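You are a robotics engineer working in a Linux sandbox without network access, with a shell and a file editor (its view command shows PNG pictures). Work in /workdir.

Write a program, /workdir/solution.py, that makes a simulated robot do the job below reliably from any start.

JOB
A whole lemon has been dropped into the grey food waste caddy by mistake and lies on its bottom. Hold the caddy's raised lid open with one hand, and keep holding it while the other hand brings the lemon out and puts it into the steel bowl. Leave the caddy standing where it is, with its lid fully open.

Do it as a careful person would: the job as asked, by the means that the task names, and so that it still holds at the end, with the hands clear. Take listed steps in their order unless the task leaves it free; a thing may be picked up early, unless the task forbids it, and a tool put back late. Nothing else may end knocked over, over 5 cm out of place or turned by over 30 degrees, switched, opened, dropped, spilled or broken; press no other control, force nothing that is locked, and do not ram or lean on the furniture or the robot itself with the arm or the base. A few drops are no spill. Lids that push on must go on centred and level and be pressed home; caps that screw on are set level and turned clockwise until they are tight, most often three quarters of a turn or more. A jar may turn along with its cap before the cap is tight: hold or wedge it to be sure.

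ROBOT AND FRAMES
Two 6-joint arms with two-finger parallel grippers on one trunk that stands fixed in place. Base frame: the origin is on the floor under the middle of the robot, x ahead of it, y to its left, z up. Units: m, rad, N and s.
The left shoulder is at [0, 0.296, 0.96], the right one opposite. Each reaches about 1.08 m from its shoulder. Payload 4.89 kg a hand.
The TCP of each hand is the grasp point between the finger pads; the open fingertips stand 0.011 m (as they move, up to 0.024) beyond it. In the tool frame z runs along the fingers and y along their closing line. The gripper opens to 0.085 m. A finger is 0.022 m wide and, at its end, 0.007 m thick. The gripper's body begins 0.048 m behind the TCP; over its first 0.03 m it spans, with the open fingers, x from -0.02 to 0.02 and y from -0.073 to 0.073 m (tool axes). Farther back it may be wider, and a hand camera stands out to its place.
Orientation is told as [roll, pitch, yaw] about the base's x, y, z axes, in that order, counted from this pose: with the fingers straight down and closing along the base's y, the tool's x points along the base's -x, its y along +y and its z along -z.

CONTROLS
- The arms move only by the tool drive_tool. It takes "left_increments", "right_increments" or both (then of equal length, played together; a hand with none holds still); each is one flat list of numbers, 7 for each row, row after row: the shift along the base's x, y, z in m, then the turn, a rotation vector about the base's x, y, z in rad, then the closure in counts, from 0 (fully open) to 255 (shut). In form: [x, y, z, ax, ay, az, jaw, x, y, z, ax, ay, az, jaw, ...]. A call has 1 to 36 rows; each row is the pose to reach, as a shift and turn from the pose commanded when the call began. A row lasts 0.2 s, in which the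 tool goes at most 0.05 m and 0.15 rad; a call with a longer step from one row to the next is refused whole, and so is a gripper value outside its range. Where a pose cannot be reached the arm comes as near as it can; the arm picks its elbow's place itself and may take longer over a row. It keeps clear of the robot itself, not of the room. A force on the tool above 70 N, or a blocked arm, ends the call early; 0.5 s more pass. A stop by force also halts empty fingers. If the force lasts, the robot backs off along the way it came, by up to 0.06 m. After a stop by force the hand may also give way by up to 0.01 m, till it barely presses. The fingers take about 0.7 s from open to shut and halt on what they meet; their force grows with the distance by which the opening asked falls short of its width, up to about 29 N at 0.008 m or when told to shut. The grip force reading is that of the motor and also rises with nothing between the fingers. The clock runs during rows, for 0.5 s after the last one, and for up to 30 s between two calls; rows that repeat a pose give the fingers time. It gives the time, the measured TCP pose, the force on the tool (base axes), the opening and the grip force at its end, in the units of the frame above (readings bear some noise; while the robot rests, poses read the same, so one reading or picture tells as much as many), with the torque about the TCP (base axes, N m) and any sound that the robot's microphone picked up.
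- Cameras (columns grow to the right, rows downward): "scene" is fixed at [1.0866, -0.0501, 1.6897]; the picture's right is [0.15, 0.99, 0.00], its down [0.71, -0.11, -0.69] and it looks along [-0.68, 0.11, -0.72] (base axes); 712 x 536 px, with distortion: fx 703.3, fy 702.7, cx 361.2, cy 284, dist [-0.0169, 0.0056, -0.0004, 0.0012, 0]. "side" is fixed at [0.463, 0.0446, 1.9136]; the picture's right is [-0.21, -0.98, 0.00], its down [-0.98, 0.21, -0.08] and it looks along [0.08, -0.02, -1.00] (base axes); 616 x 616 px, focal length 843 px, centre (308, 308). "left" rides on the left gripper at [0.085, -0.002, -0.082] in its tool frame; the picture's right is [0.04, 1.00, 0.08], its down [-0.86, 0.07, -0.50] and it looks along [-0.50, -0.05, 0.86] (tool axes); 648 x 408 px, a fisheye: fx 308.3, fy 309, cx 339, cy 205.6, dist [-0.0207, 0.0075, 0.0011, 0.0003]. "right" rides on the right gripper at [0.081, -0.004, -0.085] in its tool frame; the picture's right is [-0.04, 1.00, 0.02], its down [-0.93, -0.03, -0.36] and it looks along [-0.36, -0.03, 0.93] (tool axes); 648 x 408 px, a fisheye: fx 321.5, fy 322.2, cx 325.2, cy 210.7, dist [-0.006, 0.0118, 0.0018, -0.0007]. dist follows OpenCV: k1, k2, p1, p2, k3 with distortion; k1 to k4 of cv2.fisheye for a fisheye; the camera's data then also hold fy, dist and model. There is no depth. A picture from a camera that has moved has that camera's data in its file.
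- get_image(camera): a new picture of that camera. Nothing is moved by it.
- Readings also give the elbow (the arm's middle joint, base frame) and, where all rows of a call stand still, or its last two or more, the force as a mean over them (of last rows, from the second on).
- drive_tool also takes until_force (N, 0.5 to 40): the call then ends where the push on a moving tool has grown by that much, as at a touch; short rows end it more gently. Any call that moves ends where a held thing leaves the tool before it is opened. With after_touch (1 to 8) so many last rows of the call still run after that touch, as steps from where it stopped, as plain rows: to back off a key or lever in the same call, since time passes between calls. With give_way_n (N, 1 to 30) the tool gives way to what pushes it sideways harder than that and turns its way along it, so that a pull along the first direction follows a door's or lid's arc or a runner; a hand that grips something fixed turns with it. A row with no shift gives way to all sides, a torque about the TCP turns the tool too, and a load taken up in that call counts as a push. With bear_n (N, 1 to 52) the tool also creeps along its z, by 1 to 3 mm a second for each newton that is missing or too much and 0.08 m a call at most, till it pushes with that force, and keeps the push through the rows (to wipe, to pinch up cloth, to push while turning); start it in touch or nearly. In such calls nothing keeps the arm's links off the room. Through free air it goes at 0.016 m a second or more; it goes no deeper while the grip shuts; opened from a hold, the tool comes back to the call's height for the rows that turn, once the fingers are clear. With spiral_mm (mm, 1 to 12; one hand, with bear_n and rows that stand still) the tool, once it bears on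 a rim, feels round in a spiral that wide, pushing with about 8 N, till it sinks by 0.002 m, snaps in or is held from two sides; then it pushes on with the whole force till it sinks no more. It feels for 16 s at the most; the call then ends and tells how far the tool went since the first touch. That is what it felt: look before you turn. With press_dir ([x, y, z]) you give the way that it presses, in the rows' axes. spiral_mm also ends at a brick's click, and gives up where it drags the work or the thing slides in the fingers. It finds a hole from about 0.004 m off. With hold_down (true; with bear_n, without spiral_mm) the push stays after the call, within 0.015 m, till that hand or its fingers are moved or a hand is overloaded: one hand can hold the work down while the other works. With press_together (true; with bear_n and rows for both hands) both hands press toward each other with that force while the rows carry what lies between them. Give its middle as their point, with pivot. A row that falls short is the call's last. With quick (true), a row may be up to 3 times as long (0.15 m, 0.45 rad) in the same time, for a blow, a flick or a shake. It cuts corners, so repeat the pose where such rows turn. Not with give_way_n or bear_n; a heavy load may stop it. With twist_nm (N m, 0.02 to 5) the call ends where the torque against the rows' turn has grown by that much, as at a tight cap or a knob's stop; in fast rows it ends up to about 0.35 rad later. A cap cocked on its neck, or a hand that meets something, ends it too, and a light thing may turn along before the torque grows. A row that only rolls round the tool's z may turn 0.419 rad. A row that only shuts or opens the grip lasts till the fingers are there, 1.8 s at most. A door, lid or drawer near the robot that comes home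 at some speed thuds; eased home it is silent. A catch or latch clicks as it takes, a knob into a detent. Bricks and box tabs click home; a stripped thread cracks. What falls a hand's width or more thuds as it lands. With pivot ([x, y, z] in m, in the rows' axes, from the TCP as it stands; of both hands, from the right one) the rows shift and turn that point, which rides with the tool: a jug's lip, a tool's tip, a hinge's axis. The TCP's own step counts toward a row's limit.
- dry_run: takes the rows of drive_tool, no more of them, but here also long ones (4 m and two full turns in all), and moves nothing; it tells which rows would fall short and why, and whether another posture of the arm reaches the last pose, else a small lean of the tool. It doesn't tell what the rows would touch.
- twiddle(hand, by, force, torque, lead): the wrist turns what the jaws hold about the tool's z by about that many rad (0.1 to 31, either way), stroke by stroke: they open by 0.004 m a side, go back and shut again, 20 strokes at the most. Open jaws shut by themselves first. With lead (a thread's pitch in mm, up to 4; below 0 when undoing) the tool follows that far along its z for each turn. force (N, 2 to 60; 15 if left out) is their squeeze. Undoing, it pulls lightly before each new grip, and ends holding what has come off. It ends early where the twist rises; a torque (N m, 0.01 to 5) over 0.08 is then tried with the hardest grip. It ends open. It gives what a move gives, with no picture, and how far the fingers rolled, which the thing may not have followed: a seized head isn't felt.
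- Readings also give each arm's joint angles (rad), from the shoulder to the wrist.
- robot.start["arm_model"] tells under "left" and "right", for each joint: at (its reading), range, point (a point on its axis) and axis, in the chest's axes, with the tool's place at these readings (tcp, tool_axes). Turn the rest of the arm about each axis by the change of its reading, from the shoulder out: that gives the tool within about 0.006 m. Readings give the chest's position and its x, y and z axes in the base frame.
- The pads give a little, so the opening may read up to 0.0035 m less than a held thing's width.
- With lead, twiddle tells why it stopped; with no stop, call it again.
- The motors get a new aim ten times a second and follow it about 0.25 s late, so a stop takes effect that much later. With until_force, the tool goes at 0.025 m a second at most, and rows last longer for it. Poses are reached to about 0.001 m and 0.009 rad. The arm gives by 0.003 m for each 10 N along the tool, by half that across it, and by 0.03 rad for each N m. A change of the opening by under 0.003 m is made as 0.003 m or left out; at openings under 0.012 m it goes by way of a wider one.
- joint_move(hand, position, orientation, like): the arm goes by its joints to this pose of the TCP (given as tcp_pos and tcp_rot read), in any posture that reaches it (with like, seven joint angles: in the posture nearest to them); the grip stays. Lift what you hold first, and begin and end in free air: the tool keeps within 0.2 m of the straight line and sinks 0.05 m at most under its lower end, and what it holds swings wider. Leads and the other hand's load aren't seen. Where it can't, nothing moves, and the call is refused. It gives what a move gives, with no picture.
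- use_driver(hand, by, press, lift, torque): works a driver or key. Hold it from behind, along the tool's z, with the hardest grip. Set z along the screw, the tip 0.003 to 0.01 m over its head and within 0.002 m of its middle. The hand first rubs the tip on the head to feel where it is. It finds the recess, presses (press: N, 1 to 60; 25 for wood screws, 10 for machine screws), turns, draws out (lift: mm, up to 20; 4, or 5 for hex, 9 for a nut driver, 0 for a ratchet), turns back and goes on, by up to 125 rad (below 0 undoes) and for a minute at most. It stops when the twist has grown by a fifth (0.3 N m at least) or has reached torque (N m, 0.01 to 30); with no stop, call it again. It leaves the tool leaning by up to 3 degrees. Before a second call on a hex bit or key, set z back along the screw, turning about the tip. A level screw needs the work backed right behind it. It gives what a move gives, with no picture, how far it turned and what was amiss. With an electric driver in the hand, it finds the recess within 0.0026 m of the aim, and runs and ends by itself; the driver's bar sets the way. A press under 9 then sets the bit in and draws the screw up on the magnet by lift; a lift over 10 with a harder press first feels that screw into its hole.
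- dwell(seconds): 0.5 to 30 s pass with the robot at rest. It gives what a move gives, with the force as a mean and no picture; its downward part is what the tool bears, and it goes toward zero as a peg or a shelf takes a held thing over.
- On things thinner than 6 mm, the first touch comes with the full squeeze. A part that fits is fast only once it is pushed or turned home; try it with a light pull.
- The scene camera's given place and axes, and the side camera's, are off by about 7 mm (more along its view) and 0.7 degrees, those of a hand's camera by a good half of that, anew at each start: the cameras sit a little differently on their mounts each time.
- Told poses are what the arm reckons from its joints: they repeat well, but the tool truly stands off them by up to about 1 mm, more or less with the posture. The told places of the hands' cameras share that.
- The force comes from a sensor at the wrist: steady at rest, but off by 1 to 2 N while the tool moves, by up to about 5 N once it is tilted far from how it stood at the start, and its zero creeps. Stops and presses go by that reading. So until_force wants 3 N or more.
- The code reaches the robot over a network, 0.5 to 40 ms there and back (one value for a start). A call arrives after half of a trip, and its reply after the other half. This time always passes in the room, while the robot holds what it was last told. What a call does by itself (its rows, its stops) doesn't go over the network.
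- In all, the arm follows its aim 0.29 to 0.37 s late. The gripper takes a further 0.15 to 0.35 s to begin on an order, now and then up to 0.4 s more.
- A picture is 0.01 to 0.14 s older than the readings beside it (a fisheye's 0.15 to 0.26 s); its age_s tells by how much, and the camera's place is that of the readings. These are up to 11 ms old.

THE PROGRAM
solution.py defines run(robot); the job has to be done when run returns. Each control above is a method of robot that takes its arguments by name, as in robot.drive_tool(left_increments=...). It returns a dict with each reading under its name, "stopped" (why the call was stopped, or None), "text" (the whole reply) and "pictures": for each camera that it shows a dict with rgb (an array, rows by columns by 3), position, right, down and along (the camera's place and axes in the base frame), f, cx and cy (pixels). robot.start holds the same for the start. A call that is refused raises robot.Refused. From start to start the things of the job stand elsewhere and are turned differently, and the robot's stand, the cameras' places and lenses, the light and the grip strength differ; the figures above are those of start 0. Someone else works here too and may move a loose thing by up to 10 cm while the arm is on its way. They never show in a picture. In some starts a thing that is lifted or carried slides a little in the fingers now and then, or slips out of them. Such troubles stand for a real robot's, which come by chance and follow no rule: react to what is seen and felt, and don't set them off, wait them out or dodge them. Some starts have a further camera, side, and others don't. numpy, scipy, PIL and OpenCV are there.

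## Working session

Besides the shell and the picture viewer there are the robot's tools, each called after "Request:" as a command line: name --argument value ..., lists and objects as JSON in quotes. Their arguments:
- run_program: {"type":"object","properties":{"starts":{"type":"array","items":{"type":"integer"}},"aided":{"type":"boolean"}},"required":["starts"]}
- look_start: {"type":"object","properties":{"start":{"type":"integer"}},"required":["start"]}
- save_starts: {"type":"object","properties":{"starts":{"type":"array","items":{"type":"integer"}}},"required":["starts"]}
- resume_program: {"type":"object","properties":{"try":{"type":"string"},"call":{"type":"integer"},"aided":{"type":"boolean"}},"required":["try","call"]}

Start 0 reads:
time_s: 0.0
left_tcp_pos: [0.3678, 0.1235, 1.2767]
left_tcp_rot: [0.0, 0.0, -0.002]
left_wrist_force: [0.0, 0.0, 0.0]
left_wrist_torque: [0.0, 0.0, 0.0]
left_opening: 0.0852
left_gripper_force: 0.0
left_joint angles: [0.449, -0.143, 0.0, 1.354, 1.211, 1.571, 0.447]
left_elbow: [0.002, 0.4401, 1.3809]
right_tcp_pos: [0.3605, -0.1426, 1.3061]
right_tcp_rot: [0.002, 0.0, 0.0]
right_wrist_force: [0.0, 0.0, 0.0]
right_wrist_torque: [0.0, 0.0, 0.0]
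right_opening: 0.0852
right_gripper_force: 0.0
right_joint angles: [0.41, -0.159, 0.0, 1.286, 1.127, 1.571, 0.412]
right_elbow: [-0.0051, -0.4412, 1.38]
chest position: [0.0001, 0.0001, 0.9598]
chest axes: [[1.0, -0.0001, 0.0], [0.0001, 1.0, 0.0], [0.0, 0.0, 1.0]]
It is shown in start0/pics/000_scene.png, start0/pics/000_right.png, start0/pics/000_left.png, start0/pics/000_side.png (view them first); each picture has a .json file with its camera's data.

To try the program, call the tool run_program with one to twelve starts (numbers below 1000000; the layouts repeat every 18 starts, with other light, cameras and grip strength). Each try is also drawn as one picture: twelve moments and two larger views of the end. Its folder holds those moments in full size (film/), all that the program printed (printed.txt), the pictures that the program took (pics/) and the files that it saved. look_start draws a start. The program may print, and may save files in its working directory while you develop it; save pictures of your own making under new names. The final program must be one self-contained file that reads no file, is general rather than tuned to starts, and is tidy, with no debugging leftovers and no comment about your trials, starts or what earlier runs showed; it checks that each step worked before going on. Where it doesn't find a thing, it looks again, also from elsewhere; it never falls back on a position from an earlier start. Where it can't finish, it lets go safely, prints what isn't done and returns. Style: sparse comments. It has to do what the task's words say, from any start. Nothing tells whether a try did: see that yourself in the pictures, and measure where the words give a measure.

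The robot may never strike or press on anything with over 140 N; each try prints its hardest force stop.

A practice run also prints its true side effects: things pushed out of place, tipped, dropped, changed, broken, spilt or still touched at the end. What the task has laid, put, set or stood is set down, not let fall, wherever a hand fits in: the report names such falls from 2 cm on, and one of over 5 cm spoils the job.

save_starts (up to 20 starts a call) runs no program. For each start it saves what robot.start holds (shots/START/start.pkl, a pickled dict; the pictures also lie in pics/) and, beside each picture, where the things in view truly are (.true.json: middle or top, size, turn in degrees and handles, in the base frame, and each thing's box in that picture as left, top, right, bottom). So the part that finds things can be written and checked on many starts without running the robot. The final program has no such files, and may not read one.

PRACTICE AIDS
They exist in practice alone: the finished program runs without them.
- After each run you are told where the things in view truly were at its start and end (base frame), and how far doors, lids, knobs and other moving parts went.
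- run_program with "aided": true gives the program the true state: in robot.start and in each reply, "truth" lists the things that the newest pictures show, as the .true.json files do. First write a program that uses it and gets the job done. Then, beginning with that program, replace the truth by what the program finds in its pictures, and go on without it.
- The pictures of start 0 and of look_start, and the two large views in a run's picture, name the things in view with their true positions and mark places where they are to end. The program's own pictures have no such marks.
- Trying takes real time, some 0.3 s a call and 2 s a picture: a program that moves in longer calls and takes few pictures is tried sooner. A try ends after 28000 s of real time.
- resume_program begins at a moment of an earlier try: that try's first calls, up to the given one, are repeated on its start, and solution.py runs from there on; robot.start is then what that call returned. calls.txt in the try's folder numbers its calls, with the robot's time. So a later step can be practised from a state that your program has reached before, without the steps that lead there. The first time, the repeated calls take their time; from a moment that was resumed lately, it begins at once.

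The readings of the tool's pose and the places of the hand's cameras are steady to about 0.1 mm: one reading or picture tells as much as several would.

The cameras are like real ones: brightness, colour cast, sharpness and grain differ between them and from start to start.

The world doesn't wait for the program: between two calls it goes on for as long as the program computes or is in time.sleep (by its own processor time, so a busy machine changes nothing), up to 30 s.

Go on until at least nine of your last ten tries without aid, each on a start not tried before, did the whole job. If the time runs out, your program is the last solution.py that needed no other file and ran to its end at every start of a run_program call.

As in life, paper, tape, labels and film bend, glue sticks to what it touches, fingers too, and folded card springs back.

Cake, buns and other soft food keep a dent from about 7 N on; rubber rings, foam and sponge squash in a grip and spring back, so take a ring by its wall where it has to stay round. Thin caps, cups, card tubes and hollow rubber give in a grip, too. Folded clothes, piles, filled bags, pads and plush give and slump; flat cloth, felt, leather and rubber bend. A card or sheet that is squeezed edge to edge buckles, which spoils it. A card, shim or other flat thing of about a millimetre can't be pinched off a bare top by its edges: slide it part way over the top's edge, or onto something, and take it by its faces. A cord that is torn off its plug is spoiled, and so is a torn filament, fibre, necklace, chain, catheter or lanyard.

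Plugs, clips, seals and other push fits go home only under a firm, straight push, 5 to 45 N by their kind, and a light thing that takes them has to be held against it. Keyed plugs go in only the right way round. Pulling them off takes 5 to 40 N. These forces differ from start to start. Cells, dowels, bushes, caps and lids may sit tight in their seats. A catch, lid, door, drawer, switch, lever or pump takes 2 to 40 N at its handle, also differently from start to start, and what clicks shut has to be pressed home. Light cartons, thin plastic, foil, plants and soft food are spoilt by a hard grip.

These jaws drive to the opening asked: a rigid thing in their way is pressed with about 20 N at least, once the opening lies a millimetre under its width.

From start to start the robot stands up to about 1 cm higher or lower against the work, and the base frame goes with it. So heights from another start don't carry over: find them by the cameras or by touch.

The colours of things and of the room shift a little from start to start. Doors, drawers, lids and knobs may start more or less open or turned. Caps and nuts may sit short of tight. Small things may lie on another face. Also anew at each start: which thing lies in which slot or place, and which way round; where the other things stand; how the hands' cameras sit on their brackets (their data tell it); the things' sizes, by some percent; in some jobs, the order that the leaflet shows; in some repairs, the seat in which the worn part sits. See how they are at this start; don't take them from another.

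```bash
cd /workdir; ls -laR . | head -50; for f in start0/pics/*.json; do echo $f; cat $f; echo; done; nproc; free -g; python3 -c "import cv2, scipy, numpy; print(cv2.__version__, scipy.__version__, numpy.__version__)"; pip list 2>/dev/null
```

```text
.:
total 16
drwxr-xr-x  4 agent agent 4096 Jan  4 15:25 .
drwxr-xr-x 22 root  root  4096 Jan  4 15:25 ..
drwxr-xr-x  2 agent agent 4096 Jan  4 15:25 pics
drwxr-xr-x  3 agent agent 4096 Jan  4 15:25 start0

./pics:
total 8
drwxr-xr-x 2 agent agent 4096 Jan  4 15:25 .
drwxr-xr-x 4 agent agent 4096 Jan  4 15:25 ..

./start0:
total 12
drwxr-xr-x 3 agent agent 4096 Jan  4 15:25 .
drwxr-xr-x 4 agent agent 4096 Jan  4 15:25 ..
drwxr-xr-x 2 agent agent 4096 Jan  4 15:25 pics

./start0/pics:
total 1956
drwxr-xr-x 2 agent agent   4096 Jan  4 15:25 .
drwxr-xr-x 3 agent agent   4096 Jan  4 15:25 ..
-rw-r--r-- 1 agent agent    276 Jan  1  1970 000_left.json
-rw-r--r-- 1 agent agent 405461 Jan  1  1970 000_left.png
-rw-r--r-- 1 agent agent    276 Jan  1  1970 000_right.json
-rw-r--r-- 1 agent agent 396633 Jan  1  1970 000_right.png
-rw-r--r-- 1 agent agent    277 Jan  1  1970 000_scene.json
-rw-r--r-- 1 agent agent 603376 Jan  1  1970 000_scene.png
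-rw-r--r-- 1 agent agent    198 Jan  1  1970 000_side.json
-rw-r--r-- 1 agent agent 568408 Jan  1  1970 000_side.png
start0/pics/000_left.json
{"position": [0.2823, 0.1221, 1.3596], "right": [-0.0348, 0.9962, -0.0799], "down": [0.8635, 0.0702, 0.4994], "along": [0.5031, -0.0517, -0.8627], "f": 308.3, "cx": 339.0, "cy": 205.6, "fy": 309.0, "dist": [-0.0207, 0.0075, 0.0011, 0.0003], "model": "fisheye", "age_s": 0.212}
start0/pics/000_right.json
{"position": [0.2801, -0.1472, 1.3922], "right": [0.0364, 0.9993, -0.0141], "down": [0.931, -0.0289, 0.3638], "along": [0.3632, -0.0263, -0.9313], "f": 321.5, "cx": 325.2, "cy": 210.7, "fy": 322.2, "dist": [-0.006, 0.0118, 0.0018, -0.0007], "model": "fisheye", "age_s": 0.212}
start0/pics/000_scene.json
{"position": [1.0866, -0.0501, 1.6897], "right": [0.1519, 0.9884, 0.0], "down": [0.7132, -0.1096, -0.6924], "along": [-0.6843, 0.1051, -0.7216], "f": 703.3, "cx": 361.2, "cy": 284.0, "fy": 702.7, "dist": [-0.0169, 0.0056, -0.0004, 0.0012, 0], "model": "radial", "age_s": 0.073}
start0/pics/000_side.json
{"position": [0.463, 0.0446, 1.9136], "right": [-0.2064, -0.9785, 0.0], "down": [-0.9755, 0.2057, -0.0785], "along": [0.0768, -0.0162, -0.9969], "f": 843.2, "cx": 308.0, "cy": 308.0, "age_s": 0.125}
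2
               total        used        free      shared  buff/cache   available
Mem:               3           0           3           0           0           3
Swap:              0           0           0
4.12.0 1.16.1 2.3.5
```

View /workdir/start0/pics/000_scene.png

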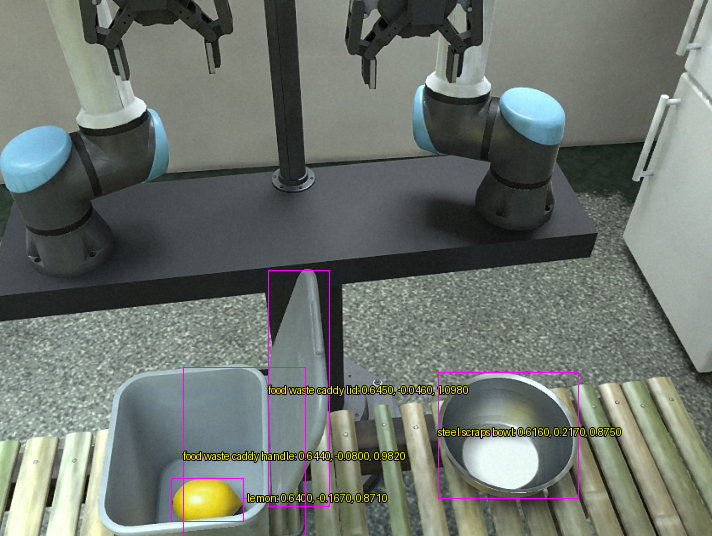

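View /workdir/start0/pics/000_right.png

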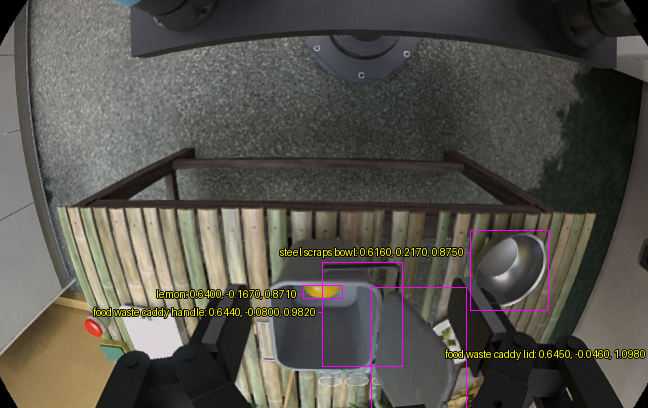

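View /workdir/start0/pics/000_left.png

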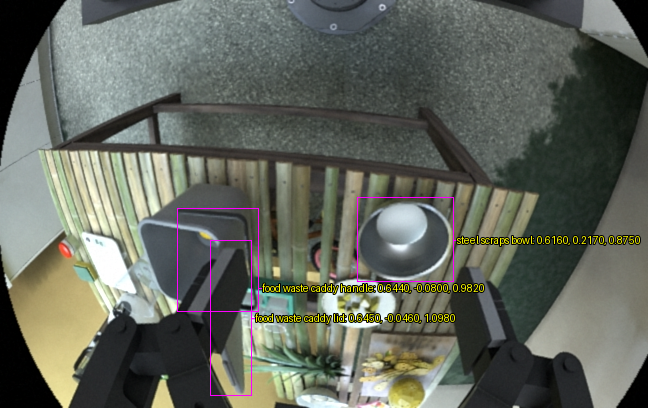

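View /workdir/start0/pics/000_side.png

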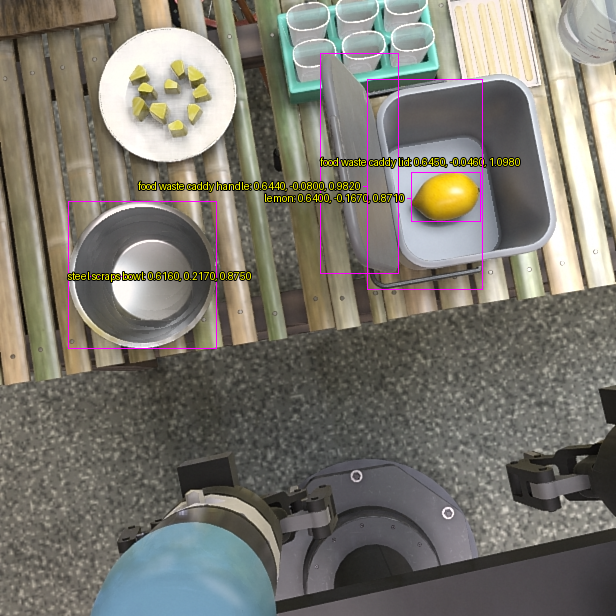

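Request:
save_starts --starts '[0,1,2,3,4,5,6,7,8,9,10,11,12,13,14,15,16,17,18,19]'

```text
shots/0: start.pkl, pics/000_scene.true.json, pics/000_right.true.json, pics/000_left.true.json, pics/000_side.true.json
shots/1: start.pkl, pics/000_scene.true.json, pics/000_right.true.json, pics/000_left.true.json, pics/000_side.true.json
shots/2: start.pkl, pics/000_scene.true.json, pics/000_right.true.json, pics/000_left.true.json, pics/000_side.true.json
shots/3: start.pkl, pics/000_scene.true.json, pics/000_right.true.json, pics/000_left.true.json, pics/000_side.true.json
shots/4: start.pkl, pics/000_scene.true.json, pics/000_right.true.json, pics/000_left.true.json, pics/000_side.true.json
shots/5: start.pkl, pics/000_scene.true.json, pics/000_right.true.json, pics/000_left.true.json, pics/000_side.true.json
shots/6: start.pkl, pics/000_scene.true.json, pics/000_right.true.json, pics/000_left.true.json, pics/000_side.true.json
shots/7: start.pkl, pics/000_scene.true.json, pics/000_right.true.json, pics/000_left.true.json, pics/000_side.true.json
shots/8: start.pkl, pics/000_scene.true.json, pics/000_right.true.json, pics/000_left.true.json, pics/000_side.true.json
shots/9: start.pkl, pics/000_scene.true.json, pics/000_right.true.json, pics/000_left.true.json, pics/000_side.true.json
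shots/10: start.pkl, pics/000_scene.true.json, pics/000_right.true.json, pics/000_left.true.json, pics/000_side.true.json
shots/11: start.pkl, pics/000_scene.true.json, pics/000_right.true.json, pics/000_left.true.json, pics/000_side.true.json
shots/12: start.pkl, pics/000_scene.true.json, pics/000_right.true.json, pics/000_left.true.json, pics/000_side.true.json
shots/13: start.pkl, pics/000_scene.true.json, pics/000_right.true.json, pics/000_left.true.json, pics/000_side.true.json
shots/14: start.pkl, pics/000_scene.true.json, pics/000_right.true.json, pics/000_left.true.json, pics/000_side.true.json
shots/15: start.pkl, pics/000_scene.true.json, pics/000_right.true.json, pics/000_left.true.json, pics/000_side.true.json
shots/16: start.pkl, pics/000_scene.true.json, pics/000_right.true.json, pics/000_left.true.json, pics/000_side.true.json
shots/17: start.pkl, pics/000_scene.true.json, pics/000_right.true.json, pics/000_left.true.json, pics/000_side.true.json
shots/18: start.pkl, pics/000_scene.true.json, pics/000_right.true.json, pics/000_left.true.json, pics/000_side.true.json
shots/19: start.pkl, pics/000_scene.true.json, pics/000_right.true.json, pics/000_left.true.json, pics/000_side.true.json
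```

```bash
cd /workdir; ls shots/0 shots/0/pics; cat shots/0/pics/000_scene.true.json; echo; python3 -c "
import pickle
d=pickle.load(open('shots/0/start.pkl','rb'))
for k,v in d.items():
    if k=='pictures':
        for c,p in v.items(): print(c,{a:(b if a!='rgb' else b.shape) for a,b in p.items()})
    else: print(k,v)
"
```

```text
shots/0:
pics
start.pkl

shots/0/pics:
000_left.json
000_left.png
000_left.true.json
000_right.json
000_right.png
000_right.true.json
000_scene.json
000_scene.png
000_scene.true.json
000_side.json
000_side.png
000_side.true.json
{"time_s": 0.0, "things": [{"name": "food waste caddy lid", "centre": [0.645, -0.046, 1.098], "handles": [[0.646, -0.019, 1.187]], "moves": "turns", "axis": [-1.0, 0.04, 0.0], "pivot": [0.644, -0.079, 1.015], "now": 108.0, "shut_open": [0.0, 108.0], "box": [268, 270, 329, 506]}, {"name": "lemon", "centre": [0.64, -0.167, 0.871], "size": [0.084, 0.058, 0.057], "yaw": -92.0, "tilt": 0, "foot_top_z": [0.843, 0.9], "box": [171, 478, 243, 521]}, {"name": "steel scraps bowl", "centre": [0.616, 0.217, 0.875], "size": [0.178, 0.174, 0.072], "yaw": 7.0, "tilt": 0, "foot_top_z": [0.839, 0.911], "box": [438, 372, 578, 498]}, {"name": "food waste caddy handle", "centre": [0.644, -0.08, 0.982], "handles": [[0.645, -0.049, 0.979]], "moves": "turns", "axis": [1.0, -0.04, 0.0], "pivot": [0.64, -0.167, 0.988], "now": -94.0, "shut_open": [-94.0, 94.0], "box": [183, 367, 305, 551]}]}
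stopped None
text time_s: 0.0
left_tcp_pos: [0.3678, 0.1235, 1.2767]
left_tcp_rot: [0.0, 0.0, -0.002]
left_wrist_force: [0.0, 0.0, 0.0]
left_wrist_torque: [0.0, 0.0, 0.0]
left_opening: 0.0852
left_gripper_force: 0.0
left_joint angles: [0.449, -0.143, 0.0, 1.354, 1.211, 1.571, 0.447]
left_elbow: [0.002, 0.4401, 1.3809]
right_tcp_pos: [0.3605, -0.1426, 1.3061]
right_tcp_rot: [0.002, 0.0, 0.0]
right_wrist_force: [0.0, 0.0, 0.0]
right_wrist_torque: [0.0, 0.0, 0.0]
right_opening: 0.0852
right_gripper_force: 0.0
right_joint angles: [0.41, -0.159, 0.0, 1.286, 1.127, 1.571, 0.412]
right_elbow: [-0.0051, -0.4412, 1.38]
chest position: [0.0001, 0.0001, 0.9598]
chest axes: [[1.0, -0.0001, 0.0], [0.0001, 1.0, 0.0], [0.0, 0.0, 1.0]]
time_s 0.0
left_tcp_pos [0.3678, 0.1235, 1.2767]
left_tcp_rot [0.0, 0.0, -0.002]
left_wrist_force [0.0, 0.0, 0.0]
left_wrist_torque [0.0, 0.0, 0.0]
left_opening 0.0852
left_gripper_force 0.0
left_joint angles [0.449, -0.143, 0.0, 1.354, 1.211, 1.571, 0.447]
left_elbow [0.002, 0.4401, 1.3809]
right_tcp_pos [0.3605, -0.1426, 1.3061]
right_tcp_rot [0.002, 0.0, 0.0]
right_wrist_force [0.0, 0.0, 0.0]
right_wrist_torque [0.0, 0.0, 0.0]
right_opening 0.0852
right_gripper_force 0.0
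right_joint angles [0.41, -0.159, 0.0, 1.286, 1.127, 1.571, 0.412]
right_elbow [-0.0051, -0.4412, 1.38]
chest position [0.0001, 0.0001, 0.9598]
chest axes [[1.0, -0.0001, 0.0], [0.0001, 1.0, 0.0], [0.0, 0.0, 1.0]]
scene {'position': array([ 1.0866, -0.0501,  1.6897]), 'right': array([0.1519, 0.9884, 0.    ]), 'down': array([ 0.7132, -0.1096, -0.6924]), 'along': array([-0.6843,  0.1051, -0.7216]), 'f': 703.3, 'cx': 361.2, 'cy': 284.0, 'fy': 702.7, 'dist': array([-0.0169,  0.0056, -0.0004,  0.0012,  0.    ]), 'model': 'radial', 'age_s': 0.073, 'rgb': (536, 712, 3)}
right {'position': array([ 0.2801, -0.1472,  1.3922]), 'right': array([ 0.0364,  0.9993, -0.0141]), 'down': array([ 0.931 , -0.0289,  0.3638]), 'along': array([ 0.3632, -0.0263, -0.9313]), 'f': 321.5, 'cx': 325.2, 'cy': 210.7, 'fy': 322.2, 'dist': array([-0.006 ,  0.0118,  0.0018, -0.0007]), 'model': 'fisheye', 'age_s': 0.212, 'rgb': (408, 648, 3)}
left {'position': array([0.2823, 0.1221, 1.3596]), 'right': array([-0.0348,  0.9962, -0.0799]), 'down': array([0.8635, 0.0702, 0.4994]), 'along': array([ 0.5031, -0.0517, -0.8627]), 'f': 308.3, 'cx': 339.0, 'cy': 205.6, 'fy': 309.0, 'dist': array([-0.0207,  0.0075,  0.0011,  0.0003]), 'model': 'fisheye', 'age_s': 0.212, 'rgb': (408, 648, 3)}
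side {'position': array([0.463 , 0.0446, 1.9136]), 'right': array([-0.2064, -0.9785,  0.    ]), 'down': array([-0.9755,  0.2057, -0.0785]), 'along': array([ 0.0768, -0.0162, -0.9969]), 'f': 843.2, 'cx': 308.0, 'cy': 308.0, 'age_s': 0.125, 'rgb': (616, 616, 3)}
arm_model {'left': {'at': [0.44803, -0.14364, 0.0, 1.35438, 1.21039, 1.57115, 0.4468], 'range': [[-2.96706, 2.96706], [-1.65806, 1.95477], [0.0, 0.0], [0.03491, 2.86234], [-1.15192, 4.76475], [-2.96706, 2.96706], [-3.05433, 3.05433]], 'point': [[0.06, 0.42, 0.0], [0.0002, 0.2956, 0.0], [0.0002, 0.2956, 0.0], [0.0021, 0.44, 0.4206], [0.3328, 0.2811, 0.5588], [0.2778, 0.1666, 0.5588], [0.3679, 0.1234, 0.4587]], 'axis': [[0.0, 0.0, -1.0], [0.4333, 0.9013, 0.0], [0.0, 0.0, 0.0], [0.4333, 0.9013, 0.0], [-0.4333, -0.9013, 0.0], [0.9013, -0.4333, -0.0003], [0.0001, -0.0004, 1.0]], 'slides': [False, False, False, False, False, False, False], 'tcp': [0.3679, 0.1234, 0.3167], 'tool_axes': [[-1.0, 0.0013, 0.0001], [0.0013, 1.0, 0.0004], [-0.0001, 0.0004, -1.0]]}, 'right': {'at': [0.41103, -0.15935, 0.0, 1.28578, 1.12661, 1.56992, 0.4112], 'range': [[-2.96706, 2.96706], [-1.65806, 1.95477], [0.0, 0.0], [0.03491, 2.86234], [-1.15192, 4.76475], [-2.96706, 2.96706], [-3.05433, 3.05433]], 'point': [[0.06, -0.42, 0.0], [0.0049, -0.2935, 0.0], [0.0049, -0.2935, 0.0], [-0.0046, -0.4405, 0.4196], [0.3199, -0.2991, 0.5881], [0.2691, -0.1827, 0.5881], [0.3608, -0.1427, 0.4881]], 'axis': [[0.0, 0.0, 1.0], [-0.3995, 0.9167, 0.0], [0.0, 0.0, 0.0], [-0.3995, 0.9167, 0.0], [0.3995, -0.9167, 0.0], [-0.9167, -0.3995, -0.0002], [-0.0002, 0.0009, -1.0]], 'slides': [False, False, False, False, False, False, False], 'tcp': [0.3608, -0.1425, 0.3461], 'tool_axes': [[-1.0, 0.0003, 0.0002], [0.0003, 1.0, 0.0009], [-0.0002, 0.0009, -1.0]]}}
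```

```bash
cd /workdir; cat > show.py <<'E'
import json,glob,sys,pickle,numpy as np
def truth(s):
    T={}
    for f in glob.glob(f'shots/{s}/pics/*.true.json'):
        for t in json.load(open(f))['things']: T[t['name']]=t
    return T
if __name__=='__main__':
  for s in map(int,sys.argv[1:]):
    T=truth(s); d=pickle.load(open(f'shots/{s}/start.pkl','rb'))
    print(s,d['left_tcp_pos'],d['right_tcp_pos'],d['scene']['position'],'side' in d and d['side']['position'])
    for n in sorted(T):
        t=T[n]; print('   ',n[-8:],{k:v for k,v in t.items() if k not in('name','box','moves')})
E
python3 show.py $(seq 0 19) | tr -d "'" 
python3 - <<'E'
import cv2,numpy as np
for cam in ['scene','side','left','right']:
    ims=[cv2.resize(cv2.imread(f'/workdir/shots/{s}/pics/000_{cam}.png'),(400,300)) for s in range(20)]
    for s,i in enumerate(ims): cv2.putText(i,str(s),(5,25),0,0.8,(0,0,255),2)
    cv2.imwrite(f'/tmp/m_{cam}.jpg',np.vstack([np.hstack(ims[r*5:r*5+5]) for r in range(4)]))
E
```

```text
Traceback (most recent call last):
  File "/workdir/show.py", line 10, in <module>
    print(s,d['left_tcp_pos'],d['right_tcp_pos'],d['scene']['position'],'side' in d and d['side']['position'])
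                                                 ~^^^^^^^^^
KeyError: 'scene'
```

View /tmp/m_scene.jpg

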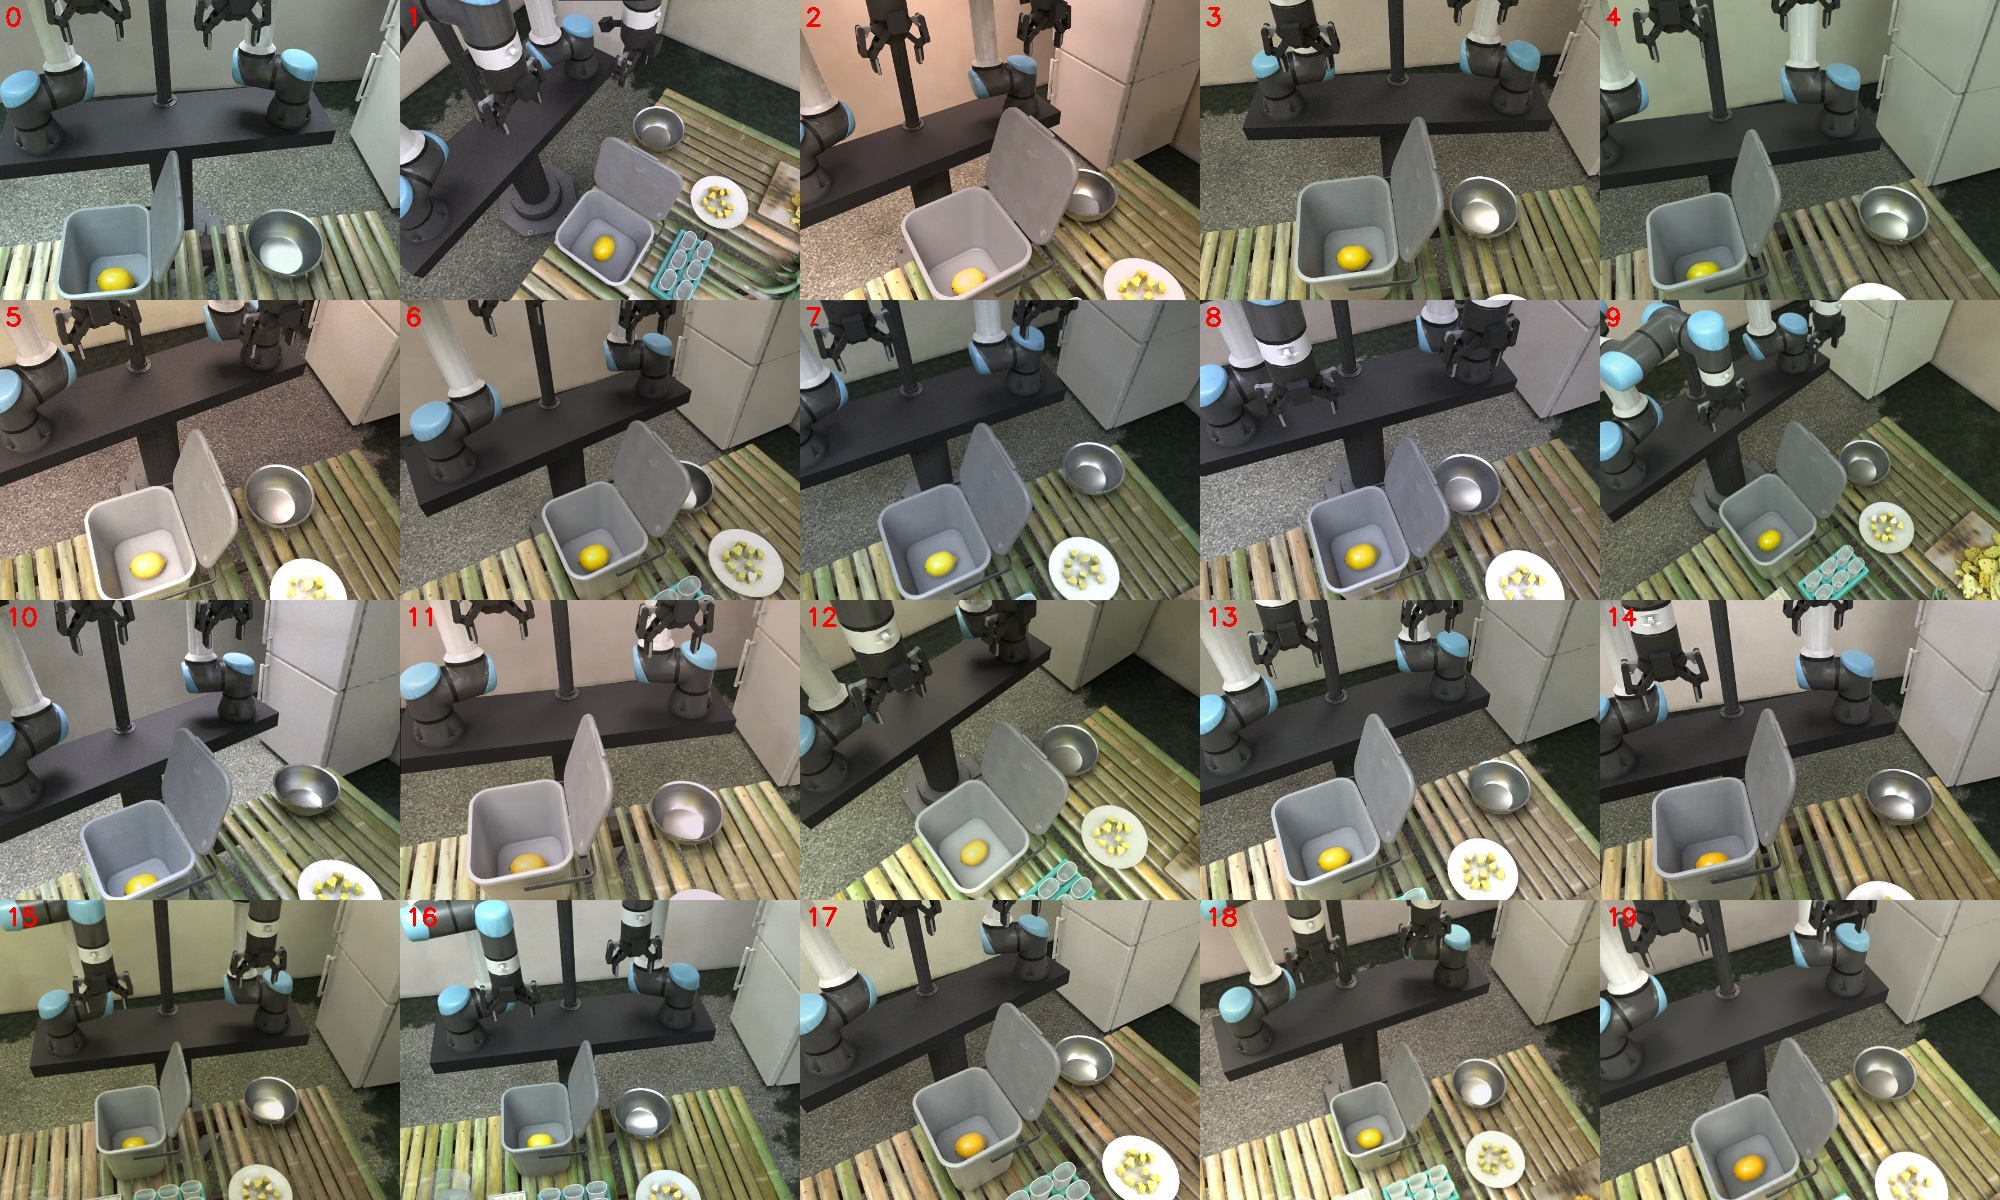

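View /tmp/m_side.jpg

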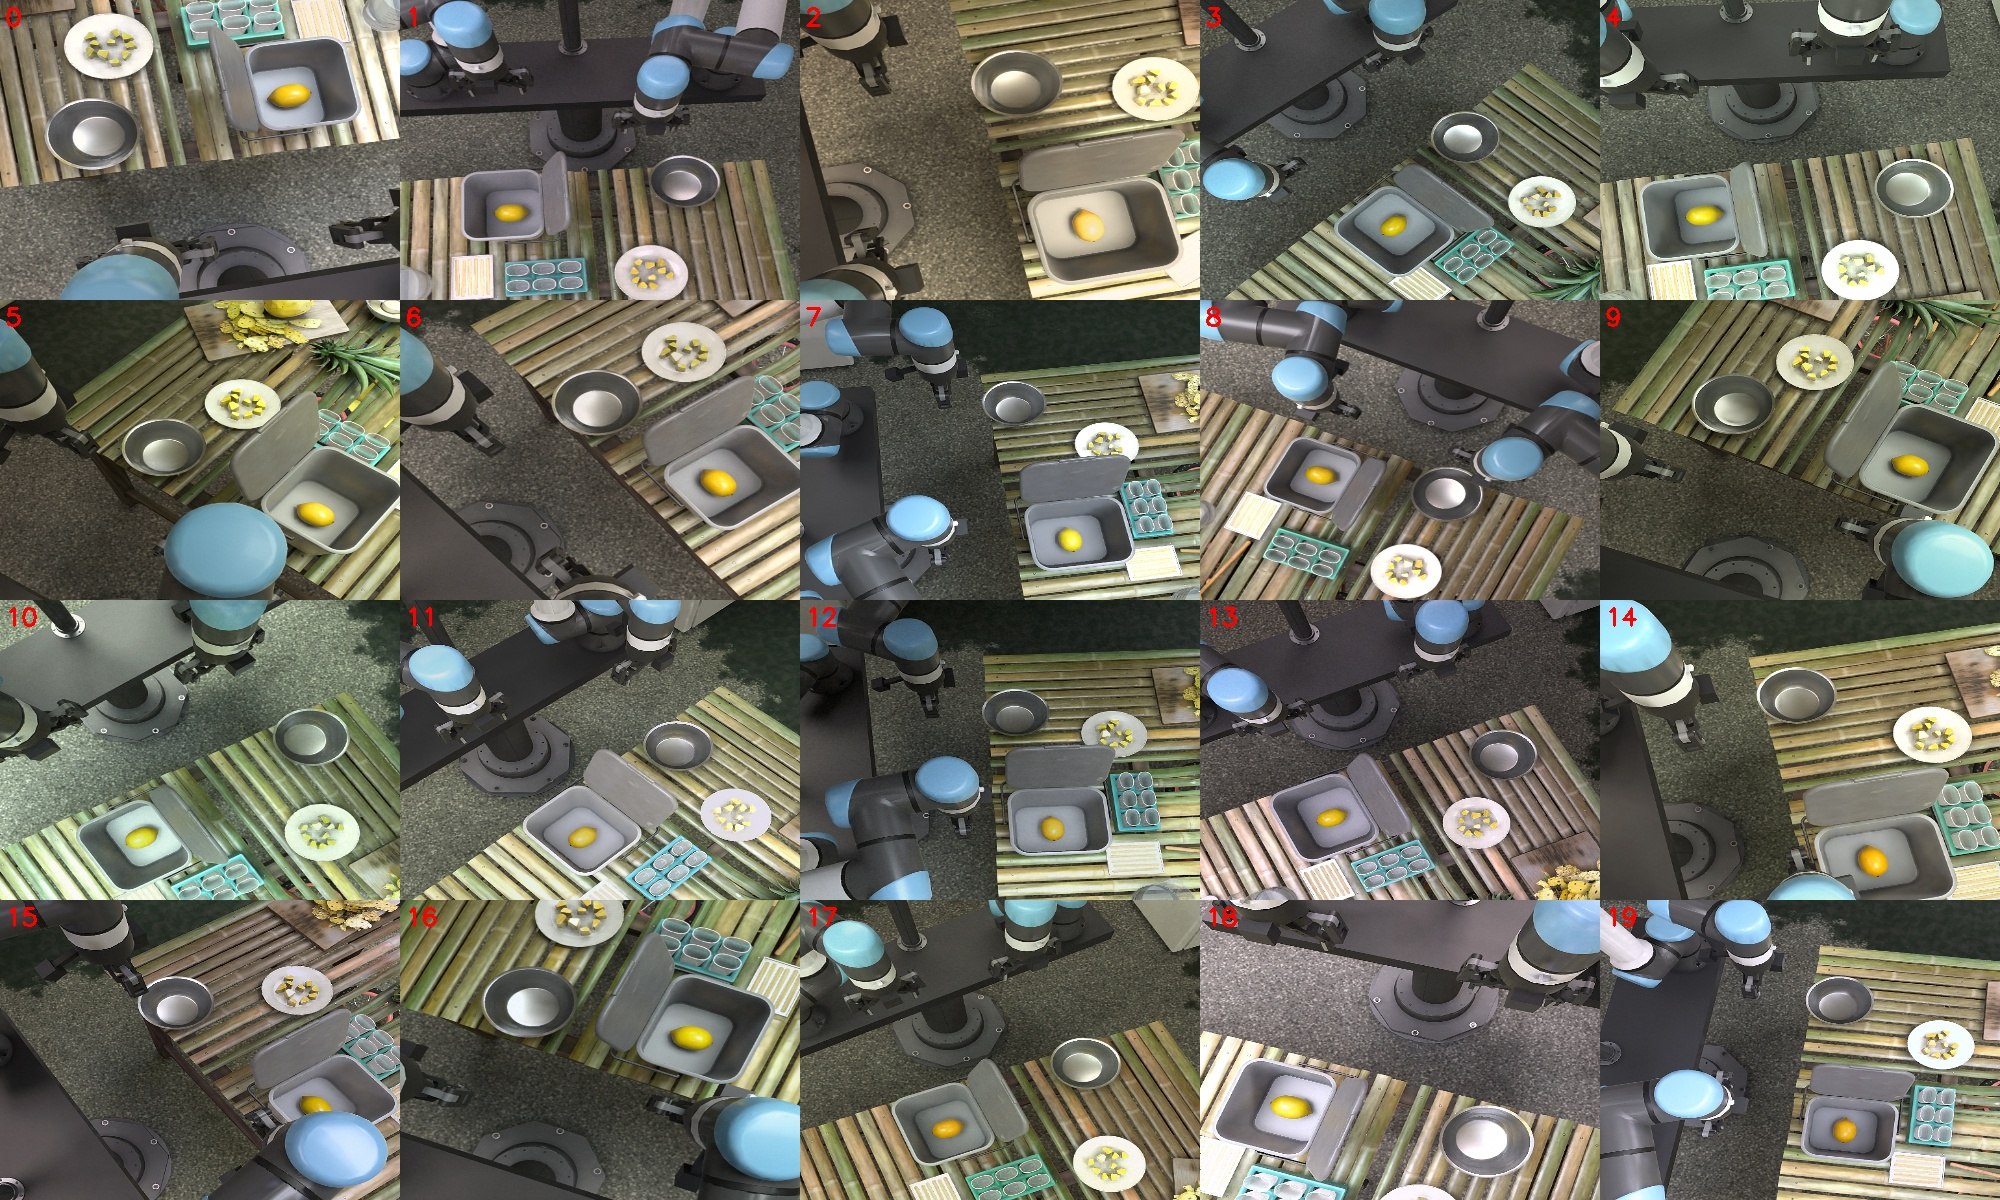

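```bash
cd /workdir; cat > show.py <<'E'
import json,glob,sys,pickle,numpy as np
def truth(s):
    T={}
    for f in glob.glob(f'/workdir/shots/{s}/pics/*.true.json'):
        for t in json.load(open(f))['things']: T[t['name']]=t
    return T
if __name__=='__main__':
  for s in map(int,sys.argv[1:]):
    T=truth(s); d=pickle.load(open(f'shots/{s}/start.pkl','rb'))
    L=T['food waste caddy lid'];H=T['food waste caddy handle'];l=T['lemon'];b=T['steel scraps bowl']
    print(s,len(T),len(d['pictures']),'piv',L['pivot'],L['axis'][1],L['now'],'h',np.round(np.subtract(L['handles'][0],L['pivot']),3),'hp',np.round(np.subtract(H['pivot'],L['pivot']),3),H['now'],'lem',np.round(np.subtract(l['centre'],H['pivot']),3),l['size'],l['yaw'],'bowl',b['centre'],b['size'],b['foot_top_z'])
E
python3 show.py $(seq 0 19) | tr -d "',"
```

```text
0 4 4 piv [0.644 -0.079 1.015] 0.04 108.0 h [0.002 0.06  0.172] hp [-0.004 -0.088 -0.027] -94.0 lem [ 0.     0.    -0.117] [0.084 0.058 0.057] -92.0 bowl [0.616 0.217 0.875] [0.178 0.174 0.072] [0.839 0.911]
1 5 4 piv [0.593 -0.087 1.032] -0.02 108.0 h [-0.001  0.062  0.179] hp [ 0.002 -0.092 -0.029] -94.0 lem [ 0.     0.    -0.122] [0.084 0.058 0.057] -89.0 bowl [0.522 0.255 0.885] [0.178 0.174 0.072] [0.849 0.921]
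2 4 4 piv [0.677 -0.056 1.046] 0.03 108.0 h [0.002 0.069 0.199] hp [-0.003 -0.102 -0.032] -94.0 lem [ 0.     0.    -0.139] [0.084 0.058 0.057] -92.0 bowl [0.627 0.228 0.878] [0.178 0.174 0.072] [0.842 0.914]
3 5 4 piv [0.682 -0.018 1.049] -0.1 108.0 h [-0.007  0.069  0.199] hp [ 0.01  -0.101 -0.031] -94.0 lem [ 0.    0.   -0.14] [0.084 0.058 0.057] -84.0 bowl [0.578 0.211 0.882] [0.178 0.174 0.072] [0.846 0.917]
4 4 4 piv [0.613 0.01 1.018] -0.11 108.0 h [-0.007  0.062  0.18 ] hp [ 0.011 -0.092 -0.029] -94.0 lem [ 0.     0.    -0.123] [0.084 0.058 0.057] -83.0 bowl [0.566 0.397 0.869] [0.178 0.174 0.072] [0.833 0.905]
5 4 4 piv [0.65 -0.137 1.04] 0.11 108.0 h [0.007 0.065 0.188] hp [-0.011 -0.096 -0.03 ] -94.0 lem [ 0.     0.    -0.131] [0.084 0.058 0.057] -97.0 bowl [0.627 0.126 0.883] [0.178 0.174 0.072] [0.847 0.919]
6 4 4 piv [0.633 -0.121 1.018] 0.09 108.0 h [0.006 0.061 0.175] hp [-0.008 -0.09  -0.028] -94.0 lem [ 0.    0.   -0.12] [0.084 0.058 0.057] -95.0 bowl [0.585 0.098 0.873] [0.178 0.174 0.072] [0.838 0.909]
7 4 4 piv [0.647 -0.029 1.045] -0.01 108.0 h [-0.001  0.069  0.198] hp [ 0.002 -0.101 -0.032] -94.0 lem [ 0.     0.    -0.138] [0.084 0.058 0.057] -89.0 bowl [0.574 0.372 0.878] [0.178 0.174 0.072] [0.842 0.914]
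8 5 4 piv [0.619 -0.062 1.02] -0.03 108.0 h [-0.002  0.06   0.173] hp [ 0.003 -0.088 -0.027] -94.0 lem [ 0.     0.    -0.117] [0.084 0.058 0.057] -88.0 bowl [0.537 0.156 0.88] [0.178 0.174 0.072] [0.844 0.915]
9 5 4 piv [0.647 -0.132 1.044] 0.1 108.0 h [0.007 0.069 0.2  ] hp [-0.01  -0.103 -0.032] -94.0 lem [ 0.    0.   -0.14] [0.084 0.058 0.057] -96.0 bowl [0.663 0.179 0.875] [0.178 0.174 0.072] [0.839 0.91]
10 4 4 piv [0.612 -0.167 1.015] 0.1 108.0 h [0.006 0.062 0.177] hp [-0.008 -0.09  -0.028] -94.0 lem [ 0.     0.    -0.121] [0.084 0.058 0.057] -96.0 bowl [0.592 0.238 0.869] [0.178 0.174 0.072] [0.833 0.905]
11 4 4 piv [0.629 -0.054 1.022] -0.04 108.0 h [-0.003  0.065  0.187] hp [ 0.004 -0.096 -0.03 ] -94.0 lem [ 0.     0.    -0.129] [0.084 0.058 0.057] -88.0 bowl [0.568 0.227 0.867] [0.178 0.174 0.072] [0.831 0.903]
12 5 4 piv [0.612 -0.163 1.043] 0.09 108.0 h [0.006 0.066 0.188] hp [-0.009 -0.096 -0.031] -94.0 lem [ 0.    0.   -0.13] [0.084 0.058 0.057] -95.0 bowl [0.574 0.144 0.885] [0.178 0.174 0.072] [0.849 0.921]
13 5 4 piv [0.59 -0.118 1.033] 0.03 108.0 h [0.002 0.069 0.198] hp [-0.003 -0.101 -0.031] -94.0 lem [ 0.     0.    -0.139] [0.084 0.058 0.057] -91.0 bowl [0.593 0.271 0.867] [0.178 0.174 0.072] [0.831 0.902]
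14 5 4 piv [0.584 -0.08 1.036] 0.06 108.0 h [0.004 0.067 0.193] hp [-0.006 -0.099 -0.031] -94.0 lem [ 0.     0.    -0.135] [0.084 0.058 0.057] -94.0 bowl [0.551 0.314 0.874] [0.178 0.174 0.072] [0.838 0.909]
15 5 4 piv [0.619 -0.077 1.021] -0.03 108.0 h [-0.002  0.062  0.179] hp [ 0.003 -0.092 -0.029] -94.0 lem [ 0.     0.    -0.123] [0.084 0.058 0.057] -88.0 bowl [0.535 0.267 0.872] [0.178 0.174 0.072] [0.836 0.908]
16 5 4 piv [0.62 -0.075 1.032] 0.01 108.0 h [0.001 0.063 0.18 ] hp [-0.001 -0.092 -0.028] -94.0 lem [ 0.     0.    -0.124] [0.084 0.058 0.057] -91.0 bowl [0.58 0.144 0.884] [0.178 0.174 0.072] [0.848 0.92]
17 4 4 piv [0.63 -0.148 1.023] 0.11 108.0 h [0.008 0.063 0.182] hp [-0.01  -0.093 -0.029] -94.0 lem [ 0.     0.    -0.124] [0.084 0.058 0.057] -96.0 bowl [0.602 0.16 0.873] [0.178 0.174 0.072] [0.837 0.909]
18 4 4 piv [0.644 -0.079 1.015] 0.04 108.0 h [0.002 0.06  0.172] hp [-0.004 -0.088 -0.027] -94.0 lem [ 0.     0.    -0.117] [0.084 0.058 0.057] -92.0 bowl [0.616 0.217 0.875] [0.178 0.174 0.072] [0.839 0.911]
19 4 4 piv [0.593 -0.087 1.032] -0.02 108.0 h [-0.001  0.062  0.179] hp [ 0.002 -0.092 -0.029] -94.0 lem [ 0.     0.    -0.122] [0.084 0.058 0.057] -89.0 bowl [0.522 0.255 0.885] [0.178 0.174 0.072] [0.849 0.921]
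```

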